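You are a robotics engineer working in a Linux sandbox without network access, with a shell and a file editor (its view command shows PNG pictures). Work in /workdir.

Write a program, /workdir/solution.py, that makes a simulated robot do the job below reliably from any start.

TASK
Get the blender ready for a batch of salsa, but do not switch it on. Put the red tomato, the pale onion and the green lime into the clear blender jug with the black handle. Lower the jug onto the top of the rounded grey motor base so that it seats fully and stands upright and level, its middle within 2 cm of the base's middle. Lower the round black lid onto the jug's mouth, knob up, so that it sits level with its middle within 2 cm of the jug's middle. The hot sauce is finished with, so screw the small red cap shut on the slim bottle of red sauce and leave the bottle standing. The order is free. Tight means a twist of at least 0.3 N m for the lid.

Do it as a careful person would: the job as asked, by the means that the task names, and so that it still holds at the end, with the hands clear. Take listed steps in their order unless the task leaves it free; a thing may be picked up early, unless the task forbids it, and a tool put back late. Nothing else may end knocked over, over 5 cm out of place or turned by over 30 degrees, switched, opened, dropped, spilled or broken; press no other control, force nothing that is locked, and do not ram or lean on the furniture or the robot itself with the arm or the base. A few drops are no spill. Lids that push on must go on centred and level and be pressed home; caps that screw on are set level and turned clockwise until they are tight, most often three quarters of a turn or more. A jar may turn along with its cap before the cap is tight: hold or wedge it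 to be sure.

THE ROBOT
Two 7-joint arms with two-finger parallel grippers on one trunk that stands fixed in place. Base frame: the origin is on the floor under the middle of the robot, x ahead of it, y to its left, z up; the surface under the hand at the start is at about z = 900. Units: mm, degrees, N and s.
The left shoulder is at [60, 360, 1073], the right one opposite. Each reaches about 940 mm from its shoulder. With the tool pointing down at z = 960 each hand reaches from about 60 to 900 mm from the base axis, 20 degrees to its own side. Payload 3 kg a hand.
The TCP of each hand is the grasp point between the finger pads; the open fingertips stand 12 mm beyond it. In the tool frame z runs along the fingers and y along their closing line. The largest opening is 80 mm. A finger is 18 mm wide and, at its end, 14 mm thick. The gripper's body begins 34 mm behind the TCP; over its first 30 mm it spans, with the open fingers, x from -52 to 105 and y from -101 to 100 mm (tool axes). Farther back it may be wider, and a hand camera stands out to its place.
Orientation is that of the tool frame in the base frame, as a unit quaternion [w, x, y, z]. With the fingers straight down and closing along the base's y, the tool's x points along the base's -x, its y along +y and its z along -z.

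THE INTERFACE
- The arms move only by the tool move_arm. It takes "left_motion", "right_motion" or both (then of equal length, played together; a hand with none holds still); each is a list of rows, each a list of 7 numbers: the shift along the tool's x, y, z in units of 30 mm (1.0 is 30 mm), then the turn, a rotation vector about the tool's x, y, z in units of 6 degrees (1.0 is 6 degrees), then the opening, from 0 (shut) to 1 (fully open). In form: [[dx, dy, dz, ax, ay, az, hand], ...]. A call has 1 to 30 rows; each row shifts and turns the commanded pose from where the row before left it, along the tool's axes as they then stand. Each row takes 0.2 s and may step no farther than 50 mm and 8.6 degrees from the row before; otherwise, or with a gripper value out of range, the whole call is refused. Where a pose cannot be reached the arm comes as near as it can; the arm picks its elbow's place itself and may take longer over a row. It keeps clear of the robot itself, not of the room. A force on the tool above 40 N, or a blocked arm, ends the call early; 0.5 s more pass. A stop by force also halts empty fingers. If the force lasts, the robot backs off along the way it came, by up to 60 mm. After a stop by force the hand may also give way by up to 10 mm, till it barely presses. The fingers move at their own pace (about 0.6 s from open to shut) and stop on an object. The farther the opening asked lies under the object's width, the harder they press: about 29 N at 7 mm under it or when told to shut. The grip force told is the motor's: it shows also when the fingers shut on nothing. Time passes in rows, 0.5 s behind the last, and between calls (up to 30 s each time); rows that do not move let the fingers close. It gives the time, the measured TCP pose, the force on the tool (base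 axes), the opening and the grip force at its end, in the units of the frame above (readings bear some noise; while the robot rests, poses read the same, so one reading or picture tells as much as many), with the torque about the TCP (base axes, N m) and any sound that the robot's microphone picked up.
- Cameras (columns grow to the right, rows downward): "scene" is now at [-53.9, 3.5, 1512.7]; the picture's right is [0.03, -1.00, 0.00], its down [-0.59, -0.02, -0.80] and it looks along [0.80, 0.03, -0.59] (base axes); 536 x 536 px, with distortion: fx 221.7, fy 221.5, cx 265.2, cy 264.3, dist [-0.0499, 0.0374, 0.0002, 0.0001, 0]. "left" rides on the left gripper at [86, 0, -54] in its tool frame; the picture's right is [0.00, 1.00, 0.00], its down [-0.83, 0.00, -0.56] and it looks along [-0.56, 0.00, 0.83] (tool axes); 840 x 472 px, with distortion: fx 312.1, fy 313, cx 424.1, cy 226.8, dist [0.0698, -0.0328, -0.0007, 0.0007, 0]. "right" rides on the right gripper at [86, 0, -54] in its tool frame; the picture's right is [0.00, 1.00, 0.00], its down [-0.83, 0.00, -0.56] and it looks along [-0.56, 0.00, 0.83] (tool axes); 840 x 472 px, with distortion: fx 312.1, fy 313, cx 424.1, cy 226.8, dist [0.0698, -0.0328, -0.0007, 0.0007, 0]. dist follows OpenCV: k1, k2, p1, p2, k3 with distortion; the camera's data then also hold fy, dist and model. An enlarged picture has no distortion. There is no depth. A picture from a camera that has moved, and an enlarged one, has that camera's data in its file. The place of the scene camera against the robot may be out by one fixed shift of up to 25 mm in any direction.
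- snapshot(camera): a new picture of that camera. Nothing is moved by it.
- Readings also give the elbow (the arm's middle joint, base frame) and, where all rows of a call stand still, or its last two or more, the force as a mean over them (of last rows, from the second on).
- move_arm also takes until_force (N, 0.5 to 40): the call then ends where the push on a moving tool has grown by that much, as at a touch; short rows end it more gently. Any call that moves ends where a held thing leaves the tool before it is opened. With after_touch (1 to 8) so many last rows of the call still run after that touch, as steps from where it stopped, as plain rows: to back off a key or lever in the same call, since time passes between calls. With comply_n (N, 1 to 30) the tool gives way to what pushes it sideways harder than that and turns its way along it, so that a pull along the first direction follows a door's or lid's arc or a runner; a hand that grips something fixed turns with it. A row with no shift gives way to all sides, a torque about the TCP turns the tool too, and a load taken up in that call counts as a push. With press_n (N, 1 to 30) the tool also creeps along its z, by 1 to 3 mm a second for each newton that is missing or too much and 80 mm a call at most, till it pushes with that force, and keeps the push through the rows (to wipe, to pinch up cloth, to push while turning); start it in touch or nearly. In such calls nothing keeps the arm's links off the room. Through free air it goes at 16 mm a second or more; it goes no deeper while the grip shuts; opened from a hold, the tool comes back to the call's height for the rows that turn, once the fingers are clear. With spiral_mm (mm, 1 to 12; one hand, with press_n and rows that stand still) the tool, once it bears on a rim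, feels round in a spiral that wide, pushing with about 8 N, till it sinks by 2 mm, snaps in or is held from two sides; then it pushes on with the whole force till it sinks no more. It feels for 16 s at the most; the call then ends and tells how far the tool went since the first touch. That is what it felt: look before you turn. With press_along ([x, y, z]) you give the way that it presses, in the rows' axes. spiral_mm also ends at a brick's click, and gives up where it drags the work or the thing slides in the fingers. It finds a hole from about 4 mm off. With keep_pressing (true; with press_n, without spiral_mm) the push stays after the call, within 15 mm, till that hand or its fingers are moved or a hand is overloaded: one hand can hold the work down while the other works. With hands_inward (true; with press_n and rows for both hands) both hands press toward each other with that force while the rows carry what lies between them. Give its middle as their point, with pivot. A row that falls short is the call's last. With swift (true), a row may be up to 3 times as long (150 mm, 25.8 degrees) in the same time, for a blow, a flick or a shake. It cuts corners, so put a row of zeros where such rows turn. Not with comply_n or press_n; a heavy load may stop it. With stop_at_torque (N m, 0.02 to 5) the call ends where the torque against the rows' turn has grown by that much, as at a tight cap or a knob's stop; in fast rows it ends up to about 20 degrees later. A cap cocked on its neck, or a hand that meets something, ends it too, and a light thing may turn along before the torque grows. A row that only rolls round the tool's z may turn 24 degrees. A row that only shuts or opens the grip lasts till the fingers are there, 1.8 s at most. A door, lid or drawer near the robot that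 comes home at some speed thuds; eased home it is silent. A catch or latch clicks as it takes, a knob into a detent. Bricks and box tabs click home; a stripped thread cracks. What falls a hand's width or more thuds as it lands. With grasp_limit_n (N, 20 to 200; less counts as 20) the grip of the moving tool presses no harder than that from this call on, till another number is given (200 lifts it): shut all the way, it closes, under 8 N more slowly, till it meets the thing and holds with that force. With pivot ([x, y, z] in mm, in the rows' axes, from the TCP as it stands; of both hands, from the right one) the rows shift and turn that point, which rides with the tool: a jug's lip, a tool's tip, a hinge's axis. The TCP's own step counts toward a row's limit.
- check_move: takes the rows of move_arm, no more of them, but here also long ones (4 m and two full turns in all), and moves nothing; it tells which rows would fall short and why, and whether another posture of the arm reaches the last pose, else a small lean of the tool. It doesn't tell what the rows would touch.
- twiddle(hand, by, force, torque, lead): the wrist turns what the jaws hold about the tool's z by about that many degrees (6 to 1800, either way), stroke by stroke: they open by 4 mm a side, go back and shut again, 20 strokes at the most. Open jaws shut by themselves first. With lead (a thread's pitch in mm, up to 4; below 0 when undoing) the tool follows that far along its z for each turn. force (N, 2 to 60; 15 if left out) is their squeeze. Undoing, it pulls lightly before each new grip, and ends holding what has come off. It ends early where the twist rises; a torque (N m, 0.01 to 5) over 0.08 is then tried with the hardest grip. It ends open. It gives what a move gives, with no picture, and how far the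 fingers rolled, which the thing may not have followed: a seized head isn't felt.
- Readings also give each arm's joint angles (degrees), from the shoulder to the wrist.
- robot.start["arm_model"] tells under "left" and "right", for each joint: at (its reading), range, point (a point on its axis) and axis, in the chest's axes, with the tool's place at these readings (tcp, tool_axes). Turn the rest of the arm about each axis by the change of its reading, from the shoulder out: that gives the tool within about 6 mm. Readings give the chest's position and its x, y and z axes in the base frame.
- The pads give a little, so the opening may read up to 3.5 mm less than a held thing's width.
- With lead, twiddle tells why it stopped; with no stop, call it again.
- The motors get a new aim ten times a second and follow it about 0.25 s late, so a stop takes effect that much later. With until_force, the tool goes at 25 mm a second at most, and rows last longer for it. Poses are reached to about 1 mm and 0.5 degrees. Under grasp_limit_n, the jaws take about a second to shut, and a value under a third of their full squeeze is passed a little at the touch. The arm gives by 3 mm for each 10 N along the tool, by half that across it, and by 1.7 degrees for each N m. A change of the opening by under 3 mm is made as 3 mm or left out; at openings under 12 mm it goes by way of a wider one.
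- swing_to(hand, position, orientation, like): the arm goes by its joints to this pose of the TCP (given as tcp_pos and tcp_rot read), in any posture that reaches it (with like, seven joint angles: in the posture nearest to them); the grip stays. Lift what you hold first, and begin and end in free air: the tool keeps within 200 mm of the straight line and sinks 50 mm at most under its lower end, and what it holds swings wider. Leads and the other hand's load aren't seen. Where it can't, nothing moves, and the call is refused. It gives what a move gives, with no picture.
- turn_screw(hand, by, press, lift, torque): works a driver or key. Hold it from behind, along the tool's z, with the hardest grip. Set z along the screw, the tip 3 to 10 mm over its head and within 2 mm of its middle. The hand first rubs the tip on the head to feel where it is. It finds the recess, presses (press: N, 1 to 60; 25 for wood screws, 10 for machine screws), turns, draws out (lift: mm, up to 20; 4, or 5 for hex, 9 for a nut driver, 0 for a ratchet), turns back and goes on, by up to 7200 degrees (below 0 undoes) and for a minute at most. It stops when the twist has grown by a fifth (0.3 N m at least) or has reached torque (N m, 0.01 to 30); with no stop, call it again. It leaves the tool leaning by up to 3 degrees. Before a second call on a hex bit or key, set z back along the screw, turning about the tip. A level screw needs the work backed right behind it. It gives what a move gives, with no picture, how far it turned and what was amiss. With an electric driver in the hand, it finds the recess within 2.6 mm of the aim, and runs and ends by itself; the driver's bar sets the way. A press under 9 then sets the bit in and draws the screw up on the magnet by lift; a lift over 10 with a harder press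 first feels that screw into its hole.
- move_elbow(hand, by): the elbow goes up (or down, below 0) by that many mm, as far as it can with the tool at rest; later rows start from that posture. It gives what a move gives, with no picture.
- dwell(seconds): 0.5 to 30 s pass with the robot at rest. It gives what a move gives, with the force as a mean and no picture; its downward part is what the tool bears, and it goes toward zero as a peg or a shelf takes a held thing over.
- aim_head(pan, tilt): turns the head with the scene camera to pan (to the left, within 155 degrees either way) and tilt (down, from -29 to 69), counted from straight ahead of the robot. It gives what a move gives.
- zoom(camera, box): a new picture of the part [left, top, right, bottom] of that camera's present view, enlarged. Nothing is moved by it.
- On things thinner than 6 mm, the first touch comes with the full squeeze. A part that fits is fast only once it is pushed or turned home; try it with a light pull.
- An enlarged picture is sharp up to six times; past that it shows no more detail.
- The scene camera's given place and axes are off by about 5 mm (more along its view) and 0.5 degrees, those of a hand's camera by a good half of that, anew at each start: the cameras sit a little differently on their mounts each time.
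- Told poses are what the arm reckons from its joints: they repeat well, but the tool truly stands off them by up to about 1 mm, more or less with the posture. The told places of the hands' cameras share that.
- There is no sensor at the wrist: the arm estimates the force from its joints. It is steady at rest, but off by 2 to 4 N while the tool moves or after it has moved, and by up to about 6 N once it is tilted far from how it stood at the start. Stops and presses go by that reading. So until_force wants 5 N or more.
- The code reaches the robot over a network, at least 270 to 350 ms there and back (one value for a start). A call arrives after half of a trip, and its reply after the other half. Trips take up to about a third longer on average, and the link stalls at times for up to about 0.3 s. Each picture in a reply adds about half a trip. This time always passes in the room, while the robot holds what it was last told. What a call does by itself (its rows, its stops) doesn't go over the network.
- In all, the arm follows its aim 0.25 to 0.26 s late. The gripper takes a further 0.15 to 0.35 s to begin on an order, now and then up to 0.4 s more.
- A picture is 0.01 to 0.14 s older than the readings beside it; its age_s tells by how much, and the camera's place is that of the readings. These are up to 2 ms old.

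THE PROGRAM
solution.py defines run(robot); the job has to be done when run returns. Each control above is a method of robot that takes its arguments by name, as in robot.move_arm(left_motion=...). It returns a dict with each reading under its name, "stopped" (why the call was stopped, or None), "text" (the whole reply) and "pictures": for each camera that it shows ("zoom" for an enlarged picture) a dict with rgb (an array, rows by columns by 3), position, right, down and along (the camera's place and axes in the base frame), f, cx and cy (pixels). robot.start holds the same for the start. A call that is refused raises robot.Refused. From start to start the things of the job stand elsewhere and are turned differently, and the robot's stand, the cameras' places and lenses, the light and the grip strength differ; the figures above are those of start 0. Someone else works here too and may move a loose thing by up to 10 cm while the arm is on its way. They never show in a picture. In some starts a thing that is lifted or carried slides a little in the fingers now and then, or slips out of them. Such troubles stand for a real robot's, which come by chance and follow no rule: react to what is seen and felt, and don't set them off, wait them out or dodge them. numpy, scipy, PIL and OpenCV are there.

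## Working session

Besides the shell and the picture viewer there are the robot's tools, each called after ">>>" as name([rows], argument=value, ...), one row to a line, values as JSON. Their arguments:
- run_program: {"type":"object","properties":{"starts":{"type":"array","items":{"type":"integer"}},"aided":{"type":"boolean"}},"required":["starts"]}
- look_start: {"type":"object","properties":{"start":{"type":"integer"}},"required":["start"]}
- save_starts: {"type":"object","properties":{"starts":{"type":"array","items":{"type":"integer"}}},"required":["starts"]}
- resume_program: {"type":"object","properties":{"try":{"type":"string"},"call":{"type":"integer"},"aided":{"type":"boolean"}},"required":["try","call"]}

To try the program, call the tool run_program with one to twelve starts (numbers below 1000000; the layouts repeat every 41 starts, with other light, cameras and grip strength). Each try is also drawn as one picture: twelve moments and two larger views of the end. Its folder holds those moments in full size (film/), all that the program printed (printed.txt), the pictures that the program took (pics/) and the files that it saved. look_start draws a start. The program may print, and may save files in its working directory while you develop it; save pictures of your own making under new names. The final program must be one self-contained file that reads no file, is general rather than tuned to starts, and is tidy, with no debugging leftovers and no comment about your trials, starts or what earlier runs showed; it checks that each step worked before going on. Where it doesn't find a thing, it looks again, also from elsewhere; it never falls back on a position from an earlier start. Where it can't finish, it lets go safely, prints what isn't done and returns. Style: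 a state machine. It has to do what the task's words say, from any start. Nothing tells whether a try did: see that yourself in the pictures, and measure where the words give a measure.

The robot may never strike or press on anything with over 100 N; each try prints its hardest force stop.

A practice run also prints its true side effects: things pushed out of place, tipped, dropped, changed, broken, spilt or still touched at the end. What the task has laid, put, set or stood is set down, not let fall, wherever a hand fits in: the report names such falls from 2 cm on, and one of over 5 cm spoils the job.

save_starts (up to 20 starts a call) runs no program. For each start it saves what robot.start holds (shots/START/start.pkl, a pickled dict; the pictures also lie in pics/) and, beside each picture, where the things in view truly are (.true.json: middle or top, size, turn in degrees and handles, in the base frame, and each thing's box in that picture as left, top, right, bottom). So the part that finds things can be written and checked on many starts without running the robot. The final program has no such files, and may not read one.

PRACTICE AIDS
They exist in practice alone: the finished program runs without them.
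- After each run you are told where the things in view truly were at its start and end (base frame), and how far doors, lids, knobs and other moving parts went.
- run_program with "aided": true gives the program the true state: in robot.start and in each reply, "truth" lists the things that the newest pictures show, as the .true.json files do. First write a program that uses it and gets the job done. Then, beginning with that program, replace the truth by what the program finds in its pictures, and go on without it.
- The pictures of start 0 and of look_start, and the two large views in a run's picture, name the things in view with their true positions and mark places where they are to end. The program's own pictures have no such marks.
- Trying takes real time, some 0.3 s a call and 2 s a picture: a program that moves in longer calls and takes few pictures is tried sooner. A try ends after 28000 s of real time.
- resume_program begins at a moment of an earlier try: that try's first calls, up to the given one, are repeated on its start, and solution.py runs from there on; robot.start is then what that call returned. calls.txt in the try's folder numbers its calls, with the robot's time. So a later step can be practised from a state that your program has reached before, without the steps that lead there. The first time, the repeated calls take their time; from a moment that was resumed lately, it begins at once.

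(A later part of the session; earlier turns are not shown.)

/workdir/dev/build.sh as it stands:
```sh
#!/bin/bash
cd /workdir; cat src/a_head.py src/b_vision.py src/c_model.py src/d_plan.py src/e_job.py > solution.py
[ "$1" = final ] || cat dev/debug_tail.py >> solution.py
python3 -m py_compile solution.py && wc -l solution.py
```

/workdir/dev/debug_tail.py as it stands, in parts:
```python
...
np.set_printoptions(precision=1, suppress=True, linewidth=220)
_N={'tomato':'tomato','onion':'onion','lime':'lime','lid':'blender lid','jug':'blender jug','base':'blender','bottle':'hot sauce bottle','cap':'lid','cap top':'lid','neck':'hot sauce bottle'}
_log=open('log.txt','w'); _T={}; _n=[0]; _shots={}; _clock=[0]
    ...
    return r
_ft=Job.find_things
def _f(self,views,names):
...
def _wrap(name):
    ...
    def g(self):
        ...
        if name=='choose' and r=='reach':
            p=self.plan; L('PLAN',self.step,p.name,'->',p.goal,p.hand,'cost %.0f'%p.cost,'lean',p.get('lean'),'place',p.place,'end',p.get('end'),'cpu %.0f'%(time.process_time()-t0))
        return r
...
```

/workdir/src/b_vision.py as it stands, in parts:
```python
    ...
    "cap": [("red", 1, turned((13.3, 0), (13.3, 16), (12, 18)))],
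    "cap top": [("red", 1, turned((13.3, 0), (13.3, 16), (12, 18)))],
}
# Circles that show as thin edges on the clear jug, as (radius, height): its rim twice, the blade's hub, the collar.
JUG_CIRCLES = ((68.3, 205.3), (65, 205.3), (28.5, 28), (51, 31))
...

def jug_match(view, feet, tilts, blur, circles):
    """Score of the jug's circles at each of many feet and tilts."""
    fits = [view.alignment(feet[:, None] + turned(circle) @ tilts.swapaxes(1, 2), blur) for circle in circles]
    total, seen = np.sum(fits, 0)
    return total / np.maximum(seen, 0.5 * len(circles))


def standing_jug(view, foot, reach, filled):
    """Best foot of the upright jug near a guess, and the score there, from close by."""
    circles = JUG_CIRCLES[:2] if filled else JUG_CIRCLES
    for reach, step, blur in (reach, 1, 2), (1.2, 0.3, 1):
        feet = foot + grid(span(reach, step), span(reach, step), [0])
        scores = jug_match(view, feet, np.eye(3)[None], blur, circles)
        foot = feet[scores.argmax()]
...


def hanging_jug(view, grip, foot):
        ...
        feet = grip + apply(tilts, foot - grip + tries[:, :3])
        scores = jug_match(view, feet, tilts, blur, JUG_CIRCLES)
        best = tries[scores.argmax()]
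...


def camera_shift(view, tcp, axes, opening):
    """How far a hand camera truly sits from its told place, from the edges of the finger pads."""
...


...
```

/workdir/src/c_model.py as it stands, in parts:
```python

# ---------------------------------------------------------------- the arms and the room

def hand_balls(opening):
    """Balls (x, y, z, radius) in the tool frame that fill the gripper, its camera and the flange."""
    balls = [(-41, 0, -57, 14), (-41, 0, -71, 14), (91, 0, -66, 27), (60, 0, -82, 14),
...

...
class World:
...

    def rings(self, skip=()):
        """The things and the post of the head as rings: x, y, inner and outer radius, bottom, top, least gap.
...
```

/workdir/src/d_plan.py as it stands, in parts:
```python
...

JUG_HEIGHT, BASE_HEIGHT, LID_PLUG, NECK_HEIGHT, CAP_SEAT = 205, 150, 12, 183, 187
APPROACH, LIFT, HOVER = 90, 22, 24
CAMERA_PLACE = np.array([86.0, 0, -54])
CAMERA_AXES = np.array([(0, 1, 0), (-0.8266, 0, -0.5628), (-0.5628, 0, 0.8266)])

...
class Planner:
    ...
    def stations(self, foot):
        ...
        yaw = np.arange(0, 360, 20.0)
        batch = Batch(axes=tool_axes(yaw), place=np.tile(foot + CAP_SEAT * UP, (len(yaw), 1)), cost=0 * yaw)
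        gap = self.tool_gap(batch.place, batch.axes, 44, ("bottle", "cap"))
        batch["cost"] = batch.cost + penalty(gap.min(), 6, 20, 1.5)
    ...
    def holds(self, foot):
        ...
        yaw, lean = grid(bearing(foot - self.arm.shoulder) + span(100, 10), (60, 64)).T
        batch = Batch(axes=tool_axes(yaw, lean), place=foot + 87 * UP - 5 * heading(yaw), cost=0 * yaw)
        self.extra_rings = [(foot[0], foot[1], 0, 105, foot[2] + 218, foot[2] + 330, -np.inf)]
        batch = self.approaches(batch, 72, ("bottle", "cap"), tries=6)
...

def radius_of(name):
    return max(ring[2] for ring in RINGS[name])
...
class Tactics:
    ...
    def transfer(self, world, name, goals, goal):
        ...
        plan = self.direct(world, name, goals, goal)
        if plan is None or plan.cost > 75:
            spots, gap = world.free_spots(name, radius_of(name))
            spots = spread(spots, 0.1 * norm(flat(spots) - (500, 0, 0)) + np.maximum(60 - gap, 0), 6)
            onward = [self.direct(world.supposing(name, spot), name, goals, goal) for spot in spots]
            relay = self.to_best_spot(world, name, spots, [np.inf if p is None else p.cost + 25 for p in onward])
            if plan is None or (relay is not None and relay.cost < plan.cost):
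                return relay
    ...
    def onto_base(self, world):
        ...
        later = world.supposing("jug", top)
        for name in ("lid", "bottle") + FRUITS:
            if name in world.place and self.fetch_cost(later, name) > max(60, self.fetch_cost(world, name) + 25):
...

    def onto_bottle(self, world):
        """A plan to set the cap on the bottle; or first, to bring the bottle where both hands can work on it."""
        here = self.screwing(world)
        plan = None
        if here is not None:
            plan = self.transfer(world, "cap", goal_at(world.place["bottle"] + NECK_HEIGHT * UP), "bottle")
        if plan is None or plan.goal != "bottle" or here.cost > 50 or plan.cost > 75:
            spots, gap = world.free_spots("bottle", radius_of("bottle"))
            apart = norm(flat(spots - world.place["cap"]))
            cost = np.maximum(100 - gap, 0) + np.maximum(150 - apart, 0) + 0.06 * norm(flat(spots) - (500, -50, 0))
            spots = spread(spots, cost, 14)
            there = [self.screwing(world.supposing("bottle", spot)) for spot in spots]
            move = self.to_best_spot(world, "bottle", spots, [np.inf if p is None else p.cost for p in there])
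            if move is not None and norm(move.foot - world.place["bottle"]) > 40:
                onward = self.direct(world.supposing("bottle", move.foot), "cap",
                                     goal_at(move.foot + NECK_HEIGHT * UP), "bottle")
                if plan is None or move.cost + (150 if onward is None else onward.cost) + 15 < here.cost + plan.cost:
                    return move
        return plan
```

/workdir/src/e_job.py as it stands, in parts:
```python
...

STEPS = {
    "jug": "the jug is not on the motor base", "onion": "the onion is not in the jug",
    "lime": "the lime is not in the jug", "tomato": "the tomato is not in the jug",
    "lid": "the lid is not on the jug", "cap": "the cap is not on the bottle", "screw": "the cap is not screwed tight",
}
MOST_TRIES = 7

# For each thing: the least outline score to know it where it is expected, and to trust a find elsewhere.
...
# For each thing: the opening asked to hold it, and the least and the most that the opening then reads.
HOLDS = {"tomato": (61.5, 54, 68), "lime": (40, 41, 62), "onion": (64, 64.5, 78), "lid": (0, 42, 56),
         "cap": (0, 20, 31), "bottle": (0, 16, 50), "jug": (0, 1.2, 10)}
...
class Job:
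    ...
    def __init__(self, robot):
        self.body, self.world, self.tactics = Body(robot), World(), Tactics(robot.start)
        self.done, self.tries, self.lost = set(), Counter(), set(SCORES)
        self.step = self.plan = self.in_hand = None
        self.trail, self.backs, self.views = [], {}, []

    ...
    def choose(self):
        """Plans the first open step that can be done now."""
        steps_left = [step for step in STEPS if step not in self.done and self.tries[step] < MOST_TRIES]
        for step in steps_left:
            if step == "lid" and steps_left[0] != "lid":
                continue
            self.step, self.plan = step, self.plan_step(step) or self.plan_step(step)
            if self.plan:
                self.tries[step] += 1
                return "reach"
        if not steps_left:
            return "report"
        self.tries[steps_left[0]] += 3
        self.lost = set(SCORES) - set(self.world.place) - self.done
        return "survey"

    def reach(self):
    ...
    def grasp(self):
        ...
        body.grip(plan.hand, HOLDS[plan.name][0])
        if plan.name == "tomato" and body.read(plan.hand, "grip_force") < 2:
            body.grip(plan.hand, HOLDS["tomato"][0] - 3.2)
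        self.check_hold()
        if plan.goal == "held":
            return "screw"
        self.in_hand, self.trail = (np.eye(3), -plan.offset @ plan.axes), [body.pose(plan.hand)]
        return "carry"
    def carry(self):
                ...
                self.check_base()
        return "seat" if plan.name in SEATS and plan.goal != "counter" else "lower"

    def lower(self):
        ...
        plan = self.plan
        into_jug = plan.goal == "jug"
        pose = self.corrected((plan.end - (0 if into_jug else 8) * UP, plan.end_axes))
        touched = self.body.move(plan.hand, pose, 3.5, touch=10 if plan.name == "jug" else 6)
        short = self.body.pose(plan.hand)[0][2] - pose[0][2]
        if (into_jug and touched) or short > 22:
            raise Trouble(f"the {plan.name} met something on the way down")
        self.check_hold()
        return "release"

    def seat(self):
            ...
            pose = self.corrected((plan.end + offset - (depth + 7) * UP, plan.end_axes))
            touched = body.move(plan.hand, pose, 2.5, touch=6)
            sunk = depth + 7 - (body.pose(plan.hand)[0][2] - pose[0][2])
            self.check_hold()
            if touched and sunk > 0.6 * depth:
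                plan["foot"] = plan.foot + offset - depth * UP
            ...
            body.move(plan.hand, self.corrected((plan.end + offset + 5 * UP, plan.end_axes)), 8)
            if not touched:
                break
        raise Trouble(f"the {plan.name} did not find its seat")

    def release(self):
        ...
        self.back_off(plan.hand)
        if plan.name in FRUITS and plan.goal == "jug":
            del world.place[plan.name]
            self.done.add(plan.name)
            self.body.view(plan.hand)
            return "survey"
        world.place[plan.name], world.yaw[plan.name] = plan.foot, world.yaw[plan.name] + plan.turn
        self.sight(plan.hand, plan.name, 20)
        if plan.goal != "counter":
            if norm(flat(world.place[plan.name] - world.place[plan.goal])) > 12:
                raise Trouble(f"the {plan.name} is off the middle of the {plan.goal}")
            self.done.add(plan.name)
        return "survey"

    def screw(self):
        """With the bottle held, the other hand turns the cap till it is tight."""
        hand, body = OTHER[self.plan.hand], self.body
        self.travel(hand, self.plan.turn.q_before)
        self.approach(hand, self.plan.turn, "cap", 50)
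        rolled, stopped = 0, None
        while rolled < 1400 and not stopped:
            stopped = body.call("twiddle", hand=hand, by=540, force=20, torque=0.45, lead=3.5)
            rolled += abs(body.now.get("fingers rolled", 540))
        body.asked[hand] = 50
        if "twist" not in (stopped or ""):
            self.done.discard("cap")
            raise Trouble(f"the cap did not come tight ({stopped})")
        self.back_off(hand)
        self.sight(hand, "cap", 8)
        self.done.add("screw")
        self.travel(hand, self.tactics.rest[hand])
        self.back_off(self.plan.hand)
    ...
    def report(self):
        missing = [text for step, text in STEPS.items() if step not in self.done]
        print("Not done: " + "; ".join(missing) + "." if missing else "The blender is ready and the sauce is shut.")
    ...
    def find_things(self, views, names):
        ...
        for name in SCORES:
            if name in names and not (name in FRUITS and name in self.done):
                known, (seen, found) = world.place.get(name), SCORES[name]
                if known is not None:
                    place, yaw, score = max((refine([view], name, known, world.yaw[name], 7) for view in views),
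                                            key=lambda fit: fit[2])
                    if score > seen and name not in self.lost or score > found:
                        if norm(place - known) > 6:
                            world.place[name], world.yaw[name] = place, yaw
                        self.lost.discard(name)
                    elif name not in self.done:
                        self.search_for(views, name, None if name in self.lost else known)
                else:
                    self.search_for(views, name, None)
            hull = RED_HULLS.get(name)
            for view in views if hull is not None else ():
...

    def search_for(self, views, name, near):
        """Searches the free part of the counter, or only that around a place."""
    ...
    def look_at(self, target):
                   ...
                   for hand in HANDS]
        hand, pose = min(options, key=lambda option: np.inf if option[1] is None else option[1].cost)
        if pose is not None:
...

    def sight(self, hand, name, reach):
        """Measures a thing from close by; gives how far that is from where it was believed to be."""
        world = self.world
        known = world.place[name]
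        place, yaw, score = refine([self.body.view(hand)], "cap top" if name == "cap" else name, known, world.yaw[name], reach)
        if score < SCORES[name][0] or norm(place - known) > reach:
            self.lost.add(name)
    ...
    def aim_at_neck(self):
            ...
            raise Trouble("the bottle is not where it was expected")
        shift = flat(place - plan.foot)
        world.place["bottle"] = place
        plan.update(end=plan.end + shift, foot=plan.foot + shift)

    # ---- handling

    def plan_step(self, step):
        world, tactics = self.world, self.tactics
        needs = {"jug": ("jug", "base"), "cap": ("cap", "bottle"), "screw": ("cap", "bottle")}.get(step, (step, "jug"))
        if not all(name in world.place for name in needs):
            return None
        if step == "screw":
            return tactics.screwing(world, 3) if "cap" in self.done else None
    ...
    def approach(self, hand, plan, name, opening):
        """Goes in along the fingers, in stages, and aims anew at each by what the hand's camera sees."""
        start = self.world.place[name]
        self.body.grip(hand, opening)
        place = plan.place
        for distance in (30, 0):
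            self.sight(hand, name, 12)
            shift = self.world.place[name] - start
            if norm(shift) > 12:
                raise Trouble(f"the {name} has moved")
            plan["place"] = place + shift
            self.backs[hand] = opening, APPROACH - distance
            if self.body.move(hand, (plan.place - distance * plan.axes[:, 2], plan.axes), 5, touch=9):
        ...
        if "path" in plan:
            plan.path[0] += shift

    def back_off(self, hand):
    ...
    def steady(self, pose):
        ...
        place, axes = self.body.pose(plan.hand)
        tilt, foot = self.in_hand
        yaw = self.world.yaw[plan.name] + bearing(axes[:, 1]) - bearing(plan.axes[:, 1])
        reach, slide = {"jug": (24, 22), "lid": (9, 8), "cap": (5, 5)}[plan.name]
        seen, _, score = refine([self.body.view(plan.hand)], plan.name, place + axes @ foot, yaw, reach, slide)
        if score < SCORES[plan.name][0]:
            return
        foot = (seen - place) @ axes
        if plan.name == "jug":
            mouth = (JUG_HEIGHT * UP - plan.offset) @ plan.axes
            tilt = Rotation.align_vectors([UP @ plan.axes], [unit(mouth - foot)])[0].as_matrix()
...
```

View /workdir/v/a.png

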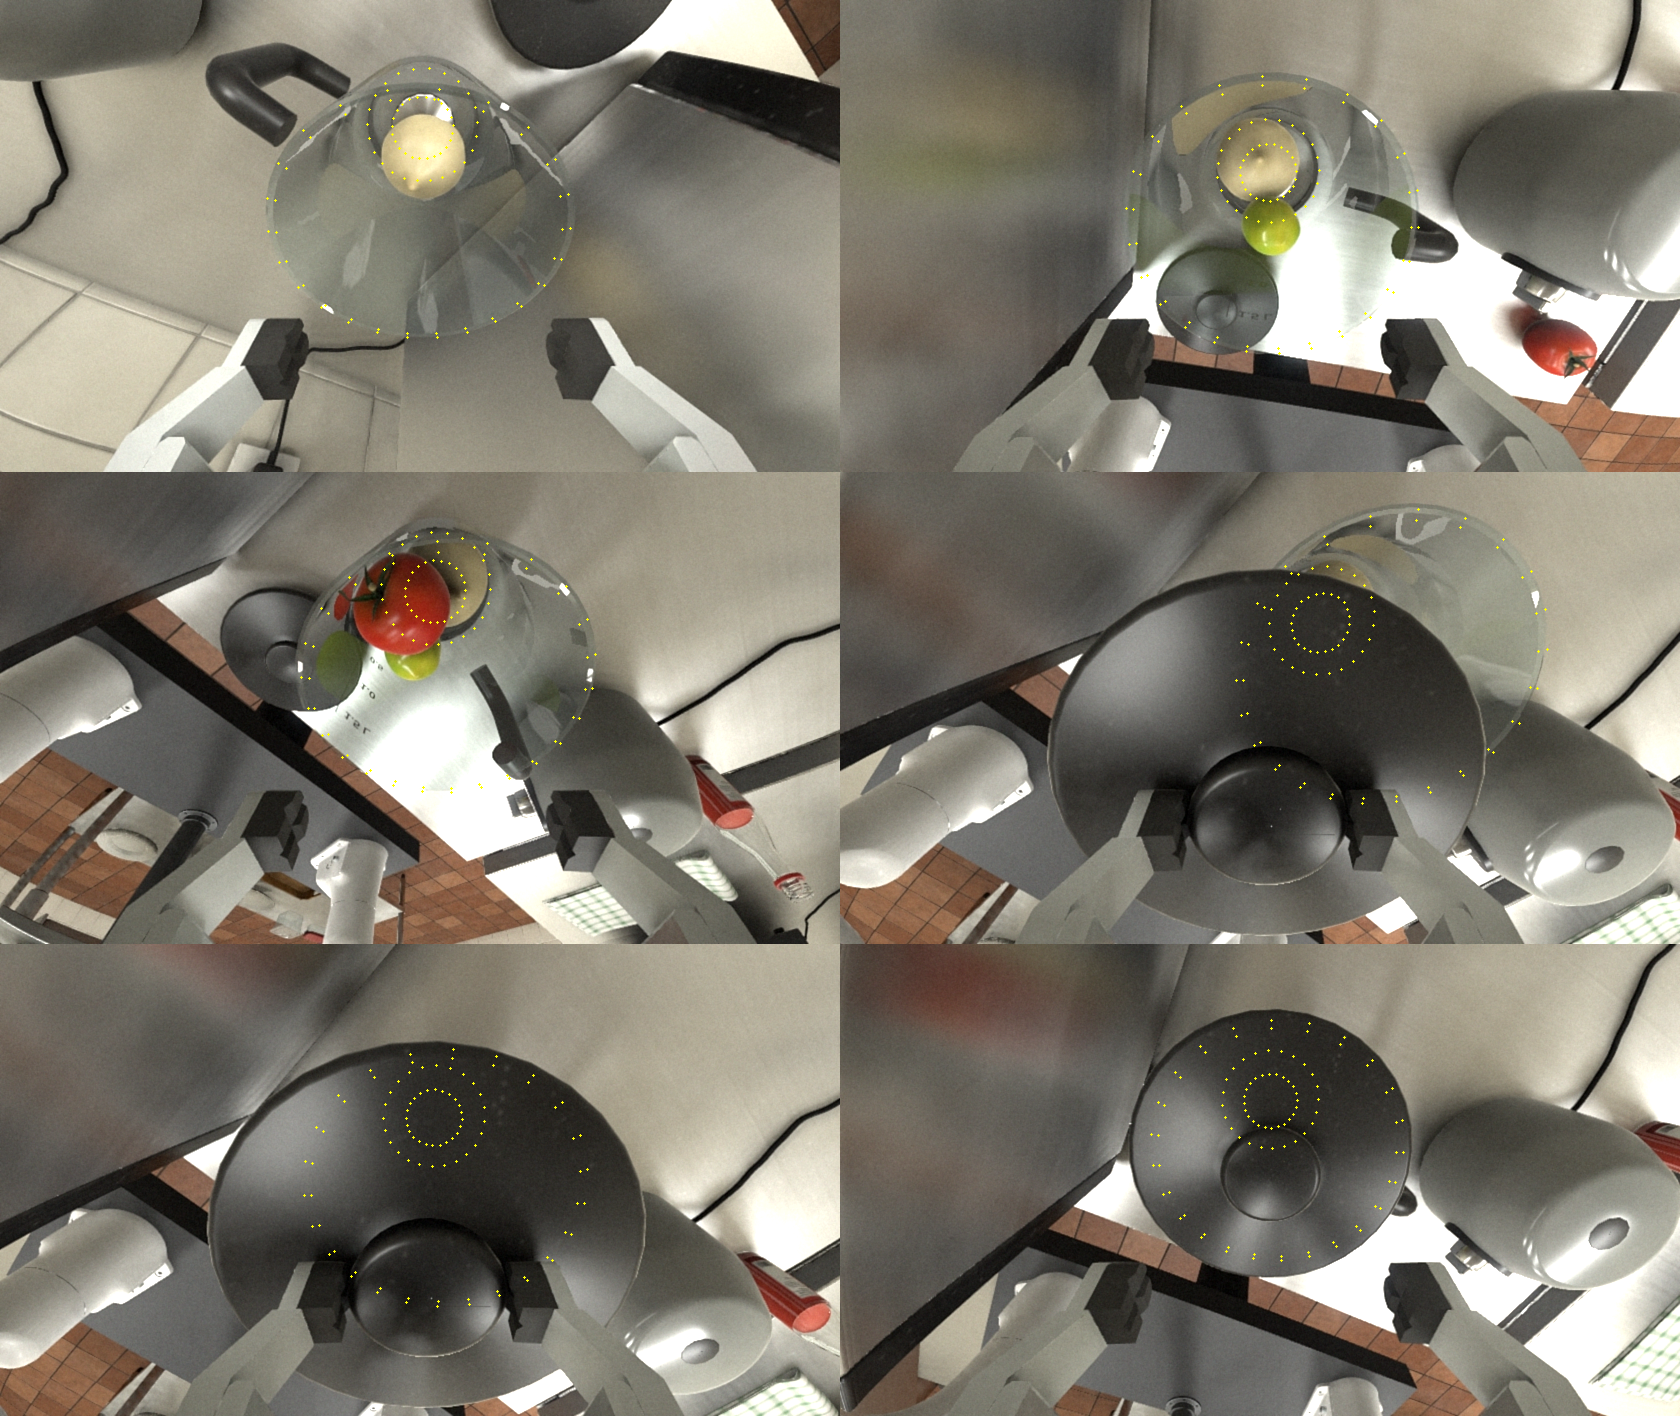

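```bash
cd /workdir; python3 - <<'E'
def sub(path, pairs):
    s=open(path).read()
    for a,b in pairs:
        assert s.count(a)==1,(path,s.count(a),a)
        s=s.replace(a,b)
    open(path,'w').write(s)

sub('src/b_vision.py',[
('''def jug_match(view, feet, tilts, blur, circles):''','''def jug_match(view, feet, tilts, blur):'''),
('''for circle in circles]
    total, seen = np.sum(fits, 0)
    return total / np.maximum(seen, 0.5 * len(circles))''','''for circle in JUG_CIRCLES]
    total, seen = np.sum(fits, 0)
    return total / np.maximum(seen, 2)'''),
('''def standing_jug(view, foot, reach, filled):''','''def standing_jug(view, foot, reach):'''),
('''    circles = JUG_CIRCLES[:2] if filled else JUG_CIRCLES
''',''),
('''np.eye(3)[None], blur, circles)''','''np.eye(3)[None], blur)'''),
('''tilts, blur, JUG_CIRCLES)''','''tilts, blur)'''),
('''def camera_shift(''','''def fruit_in_jug(view, name, foot):
    """Score of the best place for a fruit inside the jug."""
    shifts = grid(span(48, 4), span(48, 4), [0])
    return max(match([view], name, foot + height * UP, 0, shifts[norm(shifts) < 48], 4).max() for height in (30, 55, 80, 105))


def camera_shift('''),
('''    "cap top": [("red", 1, turned((13.3, 0), (13.3, 16), (12, 18)))],
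''','''    "cap top": [("red", 1, turned((13.3, 0), (13.3, 16), (12, 18)))],
    "cap on": [("red", 1, turned((13.6, 163), (13.3, 186.5), (12, 188.5)))],
'''),
])

sub('src/c_model.py',[
('''    def rings(self, skip=()):''','''    def with_blender_ready(self):
        other = self.supposing("jug", self.place["base"] + BASE_HEIGHT * UP)
        other.place = {name: place for name, place in other.place.items() if name not in FRUITS}
        other.place["lid"], other.yaw["lid"] = other.place["jug"] + (JUG_HEIGHT - LID_PLUG) * UP, 0
        other.yaw["jug"] = bearing(other.place["base"] - other.place["bottle"])
        return other

    def rings(self, skip=()):'''),
('''def hand_balls(opening):''','''JUG_HEIGHT, BASE_HEIGHT, LID_PLUG, NECK_HEIGHT, CAP_SEAT = 205, 150, 12, 183, 187


def hand_balls(opening):'''),
('''the arms and the room


''' if False else '''# ---------------------------------------------------------------- the arms and the room
''','''# ---------------------------------------------------------------- the arms and the room
'''),
])

s=open('src/d_plan.py').read()
i=s.index('    def onto_bottle(self, world):')
s=s[:i]+'''    def onto_bottle(self, world):
        """A plan to set the cap on the bottle; or first, to bring the bottle where both hands can work on it.

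        Its total is the cost of all the work on the sauce."""
        def capping(world, transfer):
            return transfer(world, "cap", goal_at(world.place["bottle"] + NECK_HEIGHT * UP), "bottle")

        plans, here = [], self.screwing(world, 2)
        plan = here and capping(world, self.transfer)
        if plan:
            plans.append(Batch(plan, total=here.cost + plan.cost))
        if not plans or plans[0].total > 100:
            spots, gap = world.free_spots("bottle", radius_of("bottle"))
            apart = norm(flat(spots - world.place["cap"]))
            cost = np.maximum(100 - gap, 0) + np.maximum(150 - apart, 0) + 0.06 * norm(flat(spots) - (500, -50, 0))
            spots = spread(spots, cost, 14)
            there = [self.screwing(world.supposing("bottle", spot)) for spot in spots]
            move = self.to_best_spot(world, "bottle", spots, [cost_of(plan) for plan in there])
            if move and norm(move.foot - world.place["bottle"]) > 40:
                onward = capping(world.supposing("bottle", move.foot), self.direct)
                plans.append(Batch(move, total=move.cost + min(cost_of(onward), 150) + 50))
        return min(plans, key=lambda plan: plan.total, default=None)

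    def sauce_goes_first(self, world):
        """Whether the sauce is easier to shut now than once the jug stands on the base."""
        now, later = (self.onto_bottle(state) for state in (world, world.with_blender_ready()))
        return now is not None and (later is None or now.total + 5 < later.total)

    def back_to(self, world, name, home):
        shifts = grid(span(20, 10), span(20, 10), [0])
        shifts = shifts[world.on_counter(home + shifts, radius_of(name)) | (norm(shifts) == 0)]
        return self.direct(world, name, Batch(foot=home + shifts, cost=0.5 * norm(shifts)), "home")
'''
open('src/d_plan.py','w').write(s)
sub('src/d_plan.py',[
('''JUG_HEIGHT, BASE_HEIGHT, LID_PLUG, NECK_HEIGHT, CAP_SEAT = 205, 150, 12, 183, 187
''',''),
('''def radius_of(name):''','''def cost_of(plan):
    return np.inf if plan is None else plan.cost


def radius_of(name):'''),
('''[np.inf if p is None else p.cost + 25 for p in onward])
            if plan is None or (relay is not None and relay.cost < plan.cost):''','''[cost_of(step) + 25 for step in onward])
            if cost_of(relay) < cost_of(plan):'''),
('''        if plan is None or plan.cost > 75:
            spots, gap = world.free_spots(name''','''        if cost_of(plan) > 75:
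            spots, gap = world.free_spots(name'''),
('''        for name in ("lid", "bottle") + FRUITS:''','''        for name in ("lid",) + FRUITS:'''),
('''        batch = Batch(axes=tool_axes(yaw), place=np.tile(foot + CAP_SEAT * UP, (len(yaw), 1)), cost=0 * yaw)
''','''        offset = np.tile(CAP_SEAT * UP, (len(yaw), 1))
        batch = Batch(axes=tool_axes(yaw), offset=offset, place=foot + offset, cost=0 * yaw)
'''),
('''        batch = Batch(axes=tool_axes(yaw, lean), place=foot + 87 * UP - 5 * heading(yaw), cost=0 * yaw)
''','''        offset = 87 * UP - 5 * heading(yaw)
        batch = Batch(axes=tool_axes(yaw, lean), offset=offset, place=foot + offset, cost=0 * yaw)
'''),
])

sub('src/e_job.py',[
('''STEPS = {
    "jug": "the jug is not on the motor base", "onion": "the onion is not in the jug",
    "lime": "the lime is not in the jug", "tomato": "the tomato is not in the jug",
    "lid": "the lid is not on the jug", "cap": "the cap is not on the bottle", "screw": "the cap is not screwed tight",
}
''','''BLENDER_STEPS = {
    "jug": "the jug is not on the motor base", "onion": "the onion is not in the jug",
    "lime": "the lime is not in the jug", "tomato": "the tomato is not in the jug", "lid": "the lid is not on the jug",
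}
SAUCE_STEPS = {
    "cap": "the cap is not on the bottle", "screw": "the cap is not screwed tight", "home": "the bottle is not back in its place",
}
'''),
('''        self.done, self.tries, self.lost = set(), Counter(), set(SCORES)
        self.step = self.plan = self.in_hand = None
''','''        self.done, self.tries, self.lost = {"home"}, Counter(), set(SCORES)
        self.steps = self.plan = self.in_hand = self.home = None
'''),
('''        steps_left = [step for step in STEPS if step not in self.done and self.tries[step] < MOST_TRIES]
        for step in steps_left:
            if step == "lid" and steps_left[0] != "lid":
                continue
            self.step, self.plan = step, self.plan_step(step) or self.plan_step(step)
            if self.plan:
                self.tries[step] += 1
                return "reach"
        if not steps_left:
            return "report"
        self.tries[steps_left[0]] += 3
        self.lost = set(SCORES) - set(self.world.place) - self.done
        return "survey"
''','''        if self.steps is None:
            first = {"base", "bottle", "cap"} <= set(self.world.place) and self.tactics.sauce_goes_first(self.world)
            self.steps = [*SAUCE_STEPS, *BLENDER_STEPS] if first else [*BLENDER_STEPS, *SAUCE_STEPS]
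        left = [step for step in self.steps if step not in self.done and self.tries[step] < MOST_TRIES]
        for step in left:
            if not set(WAITS_FOR.get(step, ())) & set(left):
                self.plan = self.plan_step(step) or self.plan_step(step)
                if self.plan:
                    self.tries[step] += 1
                    return "reach"
        if not left:
            return "report"
        self.tries[left[0]] += 3
        self.lost = set(SCORES) - set(self.world.place) - self.done
        return "survey"
'''),
('''MOST_TRIES = 7
''','''WAITS_FOR = {"lid": ("jug",) + FRUITS, "home": ("cap", "screw")}
MOST_TRIES = 7
'''),
('''        if plan.name == "tomato" and body.read(plan.hand, "grip_force") < 2:
            body.grip(plan.hand, HOLDS["tomato"][0] - 3.2)
''','''        while plan.name == "tomato" and body.read(plan.hand, "grip_force") < 2 and body.asked[plan.hand] > 46:
            body.grip(plan.hand, body.asked[plan.hand] - 3.2)
'''),
('''"tomato": (61.5, 54, 68)''','''"tomato": (61.5, 46, 68)'''),
('''        self.in_hand, self.trail =''','''        if plan.name == "bottle" and self.home is None:
            self.home = self.world.place["bottle"]
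        self.in_hand, self.trail ='''),
('''        return "seat" if plan.name in SEATS and plan.goal != "counter" else "lower"
''','''        return "seat" if plan.name in SEATS and plan.goal != "counter" else "lower"
'''),
('''        into_jug = plan.goal == "jug"
        pose = self.corrected((plan.end - (0 if into_jug else 8) * UP, plan.end_axes))
        touched = self.body.move(plan.hand, pose, 3.5, touch=10 if plan.name == "jug" else 6)
        short = self.body.pose(plan.hand)[0][2] - pose[0][2]
        if (into_jug and touched) or short > 22:
            raise Trouble(f"the {plan.name} met something on the way down")
        self.check_hold()
''','''        if plan.goal == "jug":
            self.sight(plan.hand, "jug", 14)
            self.aim(self.world.place["jug"])
            self.body.move(plan.hand, (plan.end + HOVER * UP, plan.end_axes), 8)
        beyond = 0 if plan.goal == "jug" else 5 if plan.name in FRUITS else 12
        pose = self.corrected((plan.end - beyond * UP, plan.end_axes))
        touched = self.body.move(plan.hand, pose, 3.5, touch=10 if plan.name == "jug" else 7)
        short = self.body.pose(plan.hand)[0][2] - pose[0][2] - beyond
        if short > 20:
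            raise Trouble(f"the {plan.name} met something on the way down")
        if plan.name == "jug" and not touched:
            raise Trouble("nothing bears the jug")
        self.check_hold()
'''),
('''            touched = body.move(plan.hand, pose, 2.5, touch=6)
''','''            body.move(plan.hand, pose, 2.5, touch=6)
'''),
('''            if touched and sunk > 0.6 * depth:''','''            if sunk > 0.6 * depth:'''),
('''            if not touched:
                break
        raise''','''        raise'''),
('''        if plan.name in FRUITS and plan.goal == "jug":
            del world.place[plan.name]
            self.done.add(plan.name)
            self.body.view(plan.hand)
            return "survey"
        world.place[plan.name], world.yaw[plan.name] = plan.foot, world.yaw[plan.name] + plan.turn
        self.sight(plan.hand, plan.name, 20)
        if plan.goal != "counter":
            if norm(flat(world.place[plan.name] - world.place[plan.goal])) > 12:
                raise Trouble(f"the {plan.name} is off the middle of the {plan.goal}")
            self.done.add(plan.name)
        return "survey"
''','''        world.place[plan.name], world.yaw[plan.name] = plan.foot, world.yaw[plan.name] + plan.turn
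        if plan.name in FRUITS and plan.goal == "jug":
            del world.place[plan.name]
            view = self.body.view(plan.hand)
            if fruit_in_jug(view, plan.name, world.place["jug"]) < SCORES[plan.name][0]:
                self.lost.add(plan.name)
                raise Trouble(f"the {plan.name} is not seen in the jug")
            self.done.add(plan.name)
            self.sight(plan.hand, "jug", 14, view)
            return "survey"
        self.sight(plan.hand, plan.name, 20)
        if plan.name == "bottle":
            self.done = self.done | {"home"} if norm(world.place["bottle"] - self.home) < 35 else self.done - {"home"}
        elif plan.goal != "counter":
            if norm(flat(world.place[plan.name] - world.place[plan.goal])) > 12:
                raise Trouble(f"the {plan.name} is off the middle of the {plan.goal}")
            self.done.add(plan.name)
            if plan.name == "cap":
                del world.place["cap"]
        return "survey"
'''),
('''        self.approach(hand, self.plan.turn, "cap", 50)
        rolled, stopped = 0, None
''','''        self.approach(hand, self.plan.turn, "bottle", 50)
        body.grip(hand, 0)
        if not 24 < body.read(hand, "opening") < 30:
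            self.done.discard("cap")
            self.lost.add("cap")
            raise Trouble("the cap is not on the bottle")
        rolled, stopped = 0, None
'''),
('''        if "twist" not in (stopped or ""):
            self.done.discard("cap")
            raise Trouble(f"the cap did not come tight ({stopped})")
        self.back_off(hand)
        self.sight(hand, "cap", 8)
        self.done.add("screw")
''','''        if "twist" not in (stopped or ""):
            raise Trouble(f"the cap did not come tight ({stopped})")
        self.back_off(hand)
        self.sight(hand, "bottle", 8)
        self.done.add("screw")
'''),
('''        missing = [text for step, text in STEPS.items() if step not in self.done]''','''        missing = [text for step, text in {**BLENDER_STEPS, **SAUCE_STEPS}.items() if step not in self.done]'''),
('''            if name in names and not (name in FRUITS and name in self.done):
                known, (seen, found) = world.place.get(name), SCORES[name]
                if known is not None:
                    place, yaw, score = max((refine([view], name, known, world.yaw[name], 7) for view in views),
                                            key=lambda fit: fit[2])
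                    if score > seen and name not in self.lost or score > found:
                        if norm(place - known) > 6:
                            world.place[name], world.yaw[name] = place, yaw
                        self.lost.discard(name)
                    elif name not in self.done:
                        self.search_for(views, name, None if name in self.lost else known)
                else:
                    self.search_for(views, name, None)
''','''            stowed = name in self.done and name not in world.place
            if name in names and not stowed and not (name in world.place and self.confirm(views, name)):
                if name in self.lost or name not in world.place:
                    self.search_for(views, name, None)
                elif name not in self.done:
                    self.search_for(views, name, world.place[name])
'''),
('''    def search_for(self, views, name, near):''','''    def confirm(self, views, name):
        """Whether a thing is seen about where it is believed to be. A belief from close by beats a far view."""
        world = self.world
        known, lost = world.place[name], name in self.lost
        place, yaw, score = max((refine([view], name, known, world.yaw[name], 10) for view in views), key=lambda fit: fit[2])
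        if score < SCORES[name][lost]:
            return False
        if lost or norm(place - known) > 13:
            world.place[name], world.yaw[name] = place, yaw
        self.lost.discard(name)
        return True

    def search_for(self, views, name, near):'''),
('''            world.place[name], world.yaw[name] = place, yaw
            self.lost.discard(name)

    def look_at''','''            world.place[name], world.yaw[name] = place, yaw
            self.lost.discard(name)
            self.done.discard(name)

    def look_at'''),
('''key=lambda option: np.inf if option[1] is None else option[1].cost)''','''key=lambda option: cost_of(option[1]))'''),
('''    def sight(self, hand, name, reach):
        """Measures a thing from close by; gives how far that is from where it was believed to be."""
        world = self.world
        known = world.place[name]
        place, yaw, score = refine([self.body.view(hand)], "cap top" if name == "cap" else name, known, world.yaw[name], reach)
''','''    def sight(self, hand, name, reach, view=None):
        """Measures a thing from close by; gives how far that is from where it was believed to be."""
        world, view = self.world, view or self.body.view(hand)
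        known, yaw = world.place[name], world.yaw[name]
        if name == "jug":
            place, score = standing_jug(view, known, reach)
        else:
            capped = name == "bottle" and "cap" in self.done and view.origin[2] > known[2] + NECK_HEIGHT
            place, yaw, score = refine([view], "cap on" if capped else "cap top" if name == "cap" else name, known, yaw, reach)
'''),
('''        shift = flat(place - plan.foot)
        world.place["bottle"] = place
        plan.update(end=plan.end + shift, foot=plan.foot + shift)
''','''        world.place["bottle"] = place
        self.aim(place)

    def aim(self, middle):
        """Shifts the end of the plan sideways, so that the held thing comes over this middle."""
        shift = flat(middle - self.plan.foot)
        self.plan.update(end=self.plan.end + shift, foot=self.plan.foot + shift)
'''),
('''        needs = {"jug": ("jug", "base"), "cap": ("cap", "bottle"), "screw": ("cap", "bottle")}.get(step, (step, "jug"))
        if not all(name in world.place for name in needs):
            return None
''','''        needs = {"jug": ("jug", "base"), "cap": ("cap", "bottle"), "screw": ("bottle",), "home": ("bottle",)}
        if not all(name in world.place for name in needs.get(step, (step, "jug"))):
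            return None
        if step == "home":
            return tactics.back_to(world, "bottle", self.home)
'''),
('''        start = self.world.place[name]
        self.body.grip(hand, opening)
        place = plan.place
        for distance in (30, 0):
            self.sight(hand, name, 12)
            shift = self.world.place[name] - start
            if norm(shift) > 12:
                raise Trouble(f"the {name} has moved")
            plan["place"] = place + shift
''','''        planned = plan.place
        self.body.grip(hand, opening)
        for distance in (30, 0):
            self.sight(hand, name, 14)
            plan["place"] = self.world.place[name] + plan.offset
            if norm(plan.place - planned) > 14:
                raise Trouble(f"the {name} has moved")
'''),
('''            plan.path[0] += shift
''','''            plan.path[0] = plan.place + LIFT * UP
'''),
('''        tilt, foot = self.in_hand
        yaw = self.world.yaw[plan.name] + bearing(axes[:, 1]) - bearing(plan.axes[:, 1])
        reach, slide = {"jug": (24, 22), "lid": (9, 8), "cap": (5, 5)}[plan.name]
        seen, _, score = refine([self.body.view(plan.hand)], plan.name, place + axes @ foot, yaw, reach, slide)
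        if score < SCORES[plan.name][0]:
            return
        foot = (seen - place) @ axes
        if plan.name == "jug":
            mouth = (JUG_HEIGHT * UP - plan.offset) @ plan.axes
            tilt = Rotation.align_vectors([UP @ plan.axes], [unit(mouth - foot)])[0].as_matrix()
        self.in_hand = tilt, foot
''','''        (tilt, foot), view = self.in_hand, self.body.view(plan.hand)
        if plan.name == "jug":
            twist = spin(UP, bearing(axes[:, 1]) - bearing(plan.axes[:, 1]))
            seen, lean, score = hanging_jug(view, place, place - twist @ plan.offset)
            tilt = Rotation.align_vectors([UP @ plan.axes], [lean[:, 2] @ axes])[0].as_matrix()
        else:
            reach = 9 if plan.name == "lid" else 5
            seen, _, score = refine([view], plan.name, place + axes @ foot, 0, reach, reach)
        if score < SCORES[plan.name][0]:
            return
        self.in_hand = tilt, (seen - place) @ axes
'''),
])
sub('dev/debug_tail.py',[
("'cap top':'lid',","'cap top':'lid','cap on':'hot sauce bottle',"),
("L('PLAN',self.step,p.name","L('PLAN',self.steps[0],p.name"),
("_ft=Job.find_things","""_sj=standing_jug
def standing_jug(view,foot,reach):
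    r=_sj(view,foot,reach); t=_tp('jug'); L('  SEE jug rim','%.2f'%r[1],'at',r[0],'moved',r[0]-foot,'err',None if t is None else r[0]-t,'tilt',_T.get(_N['jug'],{}).get('tilt')); return r
_hj=hanging_jug
def hanging_jug(view,grip,foot):
    r=_hj(view,grip,foot); t=_T.get(_N['jug'],{}); L('  SEE jug hanging','%.2f'%r[2],'at',r[0],'moved',r[0]-foot,'lean %.1f'%np.degrees(np.arccos(r[1][2,2])),'middle err',None if not t else r[0]+r[1]@(102.5*UP+25*heading(t['yaw']))-t['centre'],'tilt',t.get('tilt')); return r
_fj=fruit_in_jug
def fruit_in_jug(view,name,foot):
    r=_fj(view,name,foot); L('  SEE in jug',name,'%.2f'%r); return r
_ft=Job.find_things"""),
])
E
cat > dev/dry.py <<'E'
exec(open('/workdir/dev/vlib.py').read())
for f in ('c_model','d_plan'): exec(compile(open(f'/workdir/src/{f}.py').read(),f,'exec'))
rooms=pickle.load(open('/workdir/dev/rooms.pkl','rb'))
def setup(s):
    d=pickle.load(open(f'/workdir/shots/{s}/start.pkl','rb')); T=truth(s); w=World(); w.origin,w.turn=rooms[s]
    if 'microwave time dial' in T and s!=32: w.origin=flat(np.array(T['microwave time dial']['centre'])-(67,661,0)); w.turn=0
    for n in NAMES:
        p=true_place(T,n); w.place[n]=p if p is not None else w.from_room(np.array([334,49,900.])); w.yaw[n]=T.get(NAMES[n],{}).get('yaw',0)
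    t=Tactics(d); t.aim_rest(w.from_room(np.array([250,300,900.])))
    return d,w,t
def path(w,t,h,a,b,o=None):
    p=t.planner(w,h,o).free_path(a,b,t.rest[h]); return 'X' if p is None else str(len(p)-1)
if __name__=='__main__':
  for s in map(int,sys.argv[1:]):
    d,w,t=setup(s); t0=time.time(); out=f'{s:2d} '; home=w.place['bottle']
    B,S=('jug',)+FRUITS+('lid',),('cap','screw','home')
    for step in S+B if t.sauce_goes_first(w) else B+S:
        if step=='home' and norm(w.place['bottle']-home)<35: continue
        if step=='screw':
            p=t.screwing(w,3)
            if p is None: out+='SCREW-NONE '
            else: out+=f'hold:{p.hand[0]}{p.cost:.0f}[{path(w,t,p.hand,t.rest[p.hand],p.q_before)}{path(w,t,OTHER[p.hand],t.rest[OTHER[p.hand]],p.turn.q_before,p.q)}] '
            continue
        for k in range(4):
            if step=='jug': p=t.onto_base(w)
            elif step=='lid': p=t.onto_jug(w)
            elif step=='cap': p=t.onto_bottle(w)
            elif step=='home': p=t.back_to(w,'bottle',home)
            else: p=t.into_jug(w,step)
            if p is None: out+=f'{step[:3].upper()}-NONE '; break
            a=path(w,t,p.hand,t.rest[p.hand],p.q_before)
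            w.place[p.name]=p.foot; w.yaw[p.name]+=p.turn
            if p.name in FRUITS and p.goal=='jug' or p.goal=='bottle': del w.place[p.name]
            if p.name=='lid' and p.goal=='jug': w.place['lid']=p.foot-12*UP
            q=t.arms[p.hand].follow(p.q_end[None],(p.end-60*p.end_axes[:,2])[None],p.end_axes[None],8)[0][0]
            out+=f'{p.name[:3]}{">" if p.goal=="counter" else ""}:{p.hand[0]}{p.cost:.0f}/{p.lean:.0f}[{a}{path(w,t,p.hand,q,t.rest[p.hand])}] '
            if p.goal!='counter': break
    print(out,f'{time.time()-t0:.0f}s',flush=True)
E
dev/build.sh; (dev/par.sh dev/dry.py $(seq 0 40) > v/dry.txt 2>&1 &)
```

```text
1551 solution.py
```

>>> run_program(starts=[0,1,3], aided=true)

```text
start 0: the program ran to its end; ended at 878 s after 424 calls; force stops 0; side effects: none; picture: runs/019_start0/film.png
truly, at the start (base frame, mm): tomato middle [522.0, -209.0, 925.0], turned 128.0 degrees; blender jug middle [663.0, 152.0, 1003.0], turned -90.0 degrees; onion middle [499.0, 9.0, 939.0], turned -109.0 degrees; lime middle [491.0, -109.0, 923.0], turned -28.0 degrees; blender middle [706.0, -102.0, 975.0], turned -101.0 degrees; blender lid middle [495.0, 204.0, 919.0], turned 97.0 degrees; hot sauce bottle middle [815.0, -246.0, 991.0], turned 56.0 degrees; microwave time dial middle [483.0, 362.0, 1057.0], turned to 0.0 degrees (shut 0.0, open 330.0)
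truly, at the end (base frame, mm): tomato middle [642.0, 194.0, 1012.0], turned -20.0 degrees; blender jug middle [624.0, 148.0, 1003.0], turned -85.0 degrees; onion middle [606.0, 187.0, 969.0], turned 80.0 degrees; lime middle [641.0, 142.0, 992.0], turned -99.0 degrees; blender middle [706.0, -102.0, 975.0], turned -101.0 degrees; blender lid middle [624.0, 173.0, 1112.0], turned 82.0 degrees; hot sauce bottle middle [814.0, -247.0, 991.0], turned 79.0 degrees; microwave time dial middle [483.0, 362.0, 1057.0], turned to 0.0 degrees (shut 0.0, open 330.0)
truly, parts that move: microwave time dial turns from 0 (shut) to 330 (open) degrees: 0 at the start, 0 to 0 on the way, 0 at the end; blender drive turns from 0 (shut) to 180 (open) degrees: -0 at the start, -0 to -0 on the way, -0 at the end; blender speed dial turns from 0 (shut) to 120 (open) degrees: 0 at the start, 0 to 0 on the way, 0 at the end; microwave start button slides from 0 (shut) to 2 (open) mm: -0 at the start, -0 to -0 on the way, -0 at the end; microwave stop button slides from 0 (shut) to 2 (open) mm: -0 at the start, -0 to -0 on the way, -0 at the end; microwave door turns from 0 (shut) to 100 (open) degrees: 0 at the start, 0 to 0 on the way, 0 at the end; microwave turntable turns from 0 (shut) to 90 (open) degrees: 0 at the start, 0 to 0 on the way, 0 at the end; right steel cupboard sliding door slides from 0 (shut) to 440 (open) mm: 0 at the start, 0 to 0 on the way, 0 at the end
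carry: the motor base has moved
carry: the motor base has moved
carry: the motor base has moved
carry: the motor base has moved
carry: the motor base has moved
carry: the motor base has moved
carry: the motor base has moved
release: the jug is not where it was expected
lower: the jug is not where it was expected
lower: the jug is not where it was expected
carry: the tomato is not in the hand
Not done: the jug is not on the motor base.

start 1: the program ran to its end; ended at 1012 s after 502 calls; force stops 0; side effects: none; picture: runs/019_start1/film.png
truly, at the start (base frame, mm): tomato middle [425.0, -241.0, 925.0], turned -66.0 degrees; blender jug middle [797.0, 130.0, 1003.0], turned -90.0 degrees; onion middle [404.0, -11.0, 939.0], turned -176.0 degrees; lime middle [478.0, -122.0, 923.0], turned 122.0 degrees; blender middle [620.0, -90.0, 975.0], turned -90.0 degrees; blender lid middle [514.0, 198.0, 919.0], turned 134.0 degrees; hot sauce bottle middle [597.0, -217.0, 991.0], turned -92.0 degrees; blender drive middle [620.0, -90.0, 1046.0], turned to -0.0 degrees (shut 0.0, open 180.0); blender speed dial middle [527.0, -90.0, 985.0], turned to 0.0 degrees (shut 0.0, open 120.0); microwave time dial middle [433.0, 361.0, 1057.0], turned to 0.0 degrees (shut 0.0, open 330.0)
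truly, at the end (base frame, mm): tomato middle [423.0, -240.0, 925.0], turned -66.0 degrees; blender jug middle [594.0, -97.0, 1153.0], turned -171.0 degrees; onion middle [600.0, -100.0, 1120.0], turned -64.0 degrees; lime middle [653.0, -83.0, 1136.0], turned -77.0 degrees; blender middle [620.0, -90.0, 975.0], turned -90.0 degrees; blender lid middle [617.0, -95.0, 1262.0], turned 114.0 degrees; hot sauce bottle middle [599.0, -215.0, 991.0], turned -101.0 degrees; microwave time dial middle [433.0, 361.0, 1057.0], turned to 0.0 degrees (shut 0.0, open 330.0); lid middle [599.0, -215.0, 1078.0], turned -11.0 degrees
truly, parts that move: blender drive turns from 0 (shut) to 180 (open) degrees: -0 at the start, -0 to -0 on the way, 0 at the end; blender speed dial turns from 0 (shut) to 120 (open) degrees: 0 at the start, 0 to 0 on the way, 0 at the end; microwave time dial turns from 0 (shut) to 330 (open) degrees: 0 at the start, 0 to 0 on the way, 0 at the end; microwave start button slides from 0 (shut) to 2 (open) mm: -0 at the start, -0 to -0 on the way, -0 at the end; microwave stop button slides from 0 (shut) to 2 (open) mm: -0 at the start, -0 to -0 on the way, -0 at the end; microwave door turns from 0 (shut) to 100 (open) degrees: 0 at the start, 0 to 0 on the way, 0 at the end; right steel cupboard sliding door slides from 0 (shut) to 440 (open) mm: 0 at the start, 0 to 0 on the way, 0 at the end; microwave turntable turns from 0 (shut) to 90 (open) degrees: 0 at the start, 0 to 0 on the way, 0 at the end
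seat: the cap did not find its seat
seat: the cap did not find its seat
release: the jug is not where it was expected
lower: the jug is not where it was expected
carry: the tomato is not in the hand
lower: the jug is not where it was expected
lower: the jug is not where it was expected
lower: the jug is not where it was expected
lower: the jug is not where it was expected
lower: the jug is not where it was expected
Not done: the tomato is not in the jug.

start 3: the program ran to its end; ended at 639 s after 294 calls; force stops 0; side effects: none; picture: runs/019_start3/film.png
truly, at the start (base frame, mm): tomato middle [522.0, -309.0, 925.0], turned 118.0 degrees; blender jug middle [755.0, 132.0, 1003.0], turned -90.0 degrees; onion middle [466.0, -51.0, 939.0], turned -173.0 degrees; lime middle [558.0, -6.0, 923.0], turned -8.0 degrees; blender middle [715.0, -138.0, 975.0], turned -78.0 degrees; blender lid middle [539.0, 177.0, 919.0], turned 118.0 degrees; hot sauce bottle middle [510.0, -179.0, 991.0], turned 79.0 degrees; microwave time dial middle [483.0, 311.0, 1057.0], turned to 0.0 degrees (shut 0.0, open 330.0); blender drive middle [715.0, -138.0, 1046.0], turned to -0.0 degrees (shut 0.0, open 180.0); blender speed dial middle [624.0, -158.0, 985.0], turned to 0.0 degrees (shut 0.0, open 120.0); microwave start button middle [492.0, 289.0, 949.0], slid to -0.0 (shut 0.0, open 2.0)
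truly, at the end (base frame, mm): tomato middle [731.0, -139.0, 1162.0], turned -81.0 degrees; blender jug middle [693.0, -173.0, 1153.0], turned -119.0 degrees; onion middle [700.0, -129.0, 1119.0], turned -64.0 degrees; lime middle [716.0, -187.0, 1133.0], turned 150.0 degrees; blender middle [715.0, -138.0, 975.0], turned -78.0 degrees; blender lid middle [705.0, -149.0, 1262.0], turned 86.0 degrees; hot sauce bottle middle [511.0, -179.0, 991.0], turned 82.0 degrees; microwave time dial middle [483.0, 311.0, 1057.0], turned to 0.0 degrees (shut 0.0, open 330.0); lid middle [511.0, -179.0, 1077.0], turned -19.0 degrees
truly, parts that move: microwave time dial turns from 0 (shut) to 330 (open) degrees: 0 at the start, 0 to 0 on the way, 0 at the end; blender drive turns from 0 (shut) to 180 (open) degrees: -0 at the start, -0 to -0 on the way, 0 at the end; blender speed dial turns from 0 (shut) to 120 (open) degrees: 0 at the start, 0 to 0 on the way, 0 at the end; microwave start button slides from 0 (shut) to 2 (open) mm: -0 at the start, -0 to -0 on the way, -0 at the end; microwave stop button slides from 0 (shut) to 2 (open) mm: -0 at the start, -0 to -0 on the way, -0 at the end; microwave turntable turns from 0 (shut) to 90 (open) degrees: 0 at the start, 0 to 0 on the way, 0 at the end; microwave door turns from 0 (shut) to 100 (open) degrees: 0 at the start, 0 to 0 on the way, 0 at the end; right steel cupboard sliding door slides from 0 (shut) to 440 (open) mm: 0 at the start, 0 to 0 on the way, 0 at the end
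release: the jug is not where it was expected
lower: the jug is not where it was expected
lower: the jug is not where it was expected
lower: the jug is not where it was expected
The blender is ready and the sauce is shut.
```

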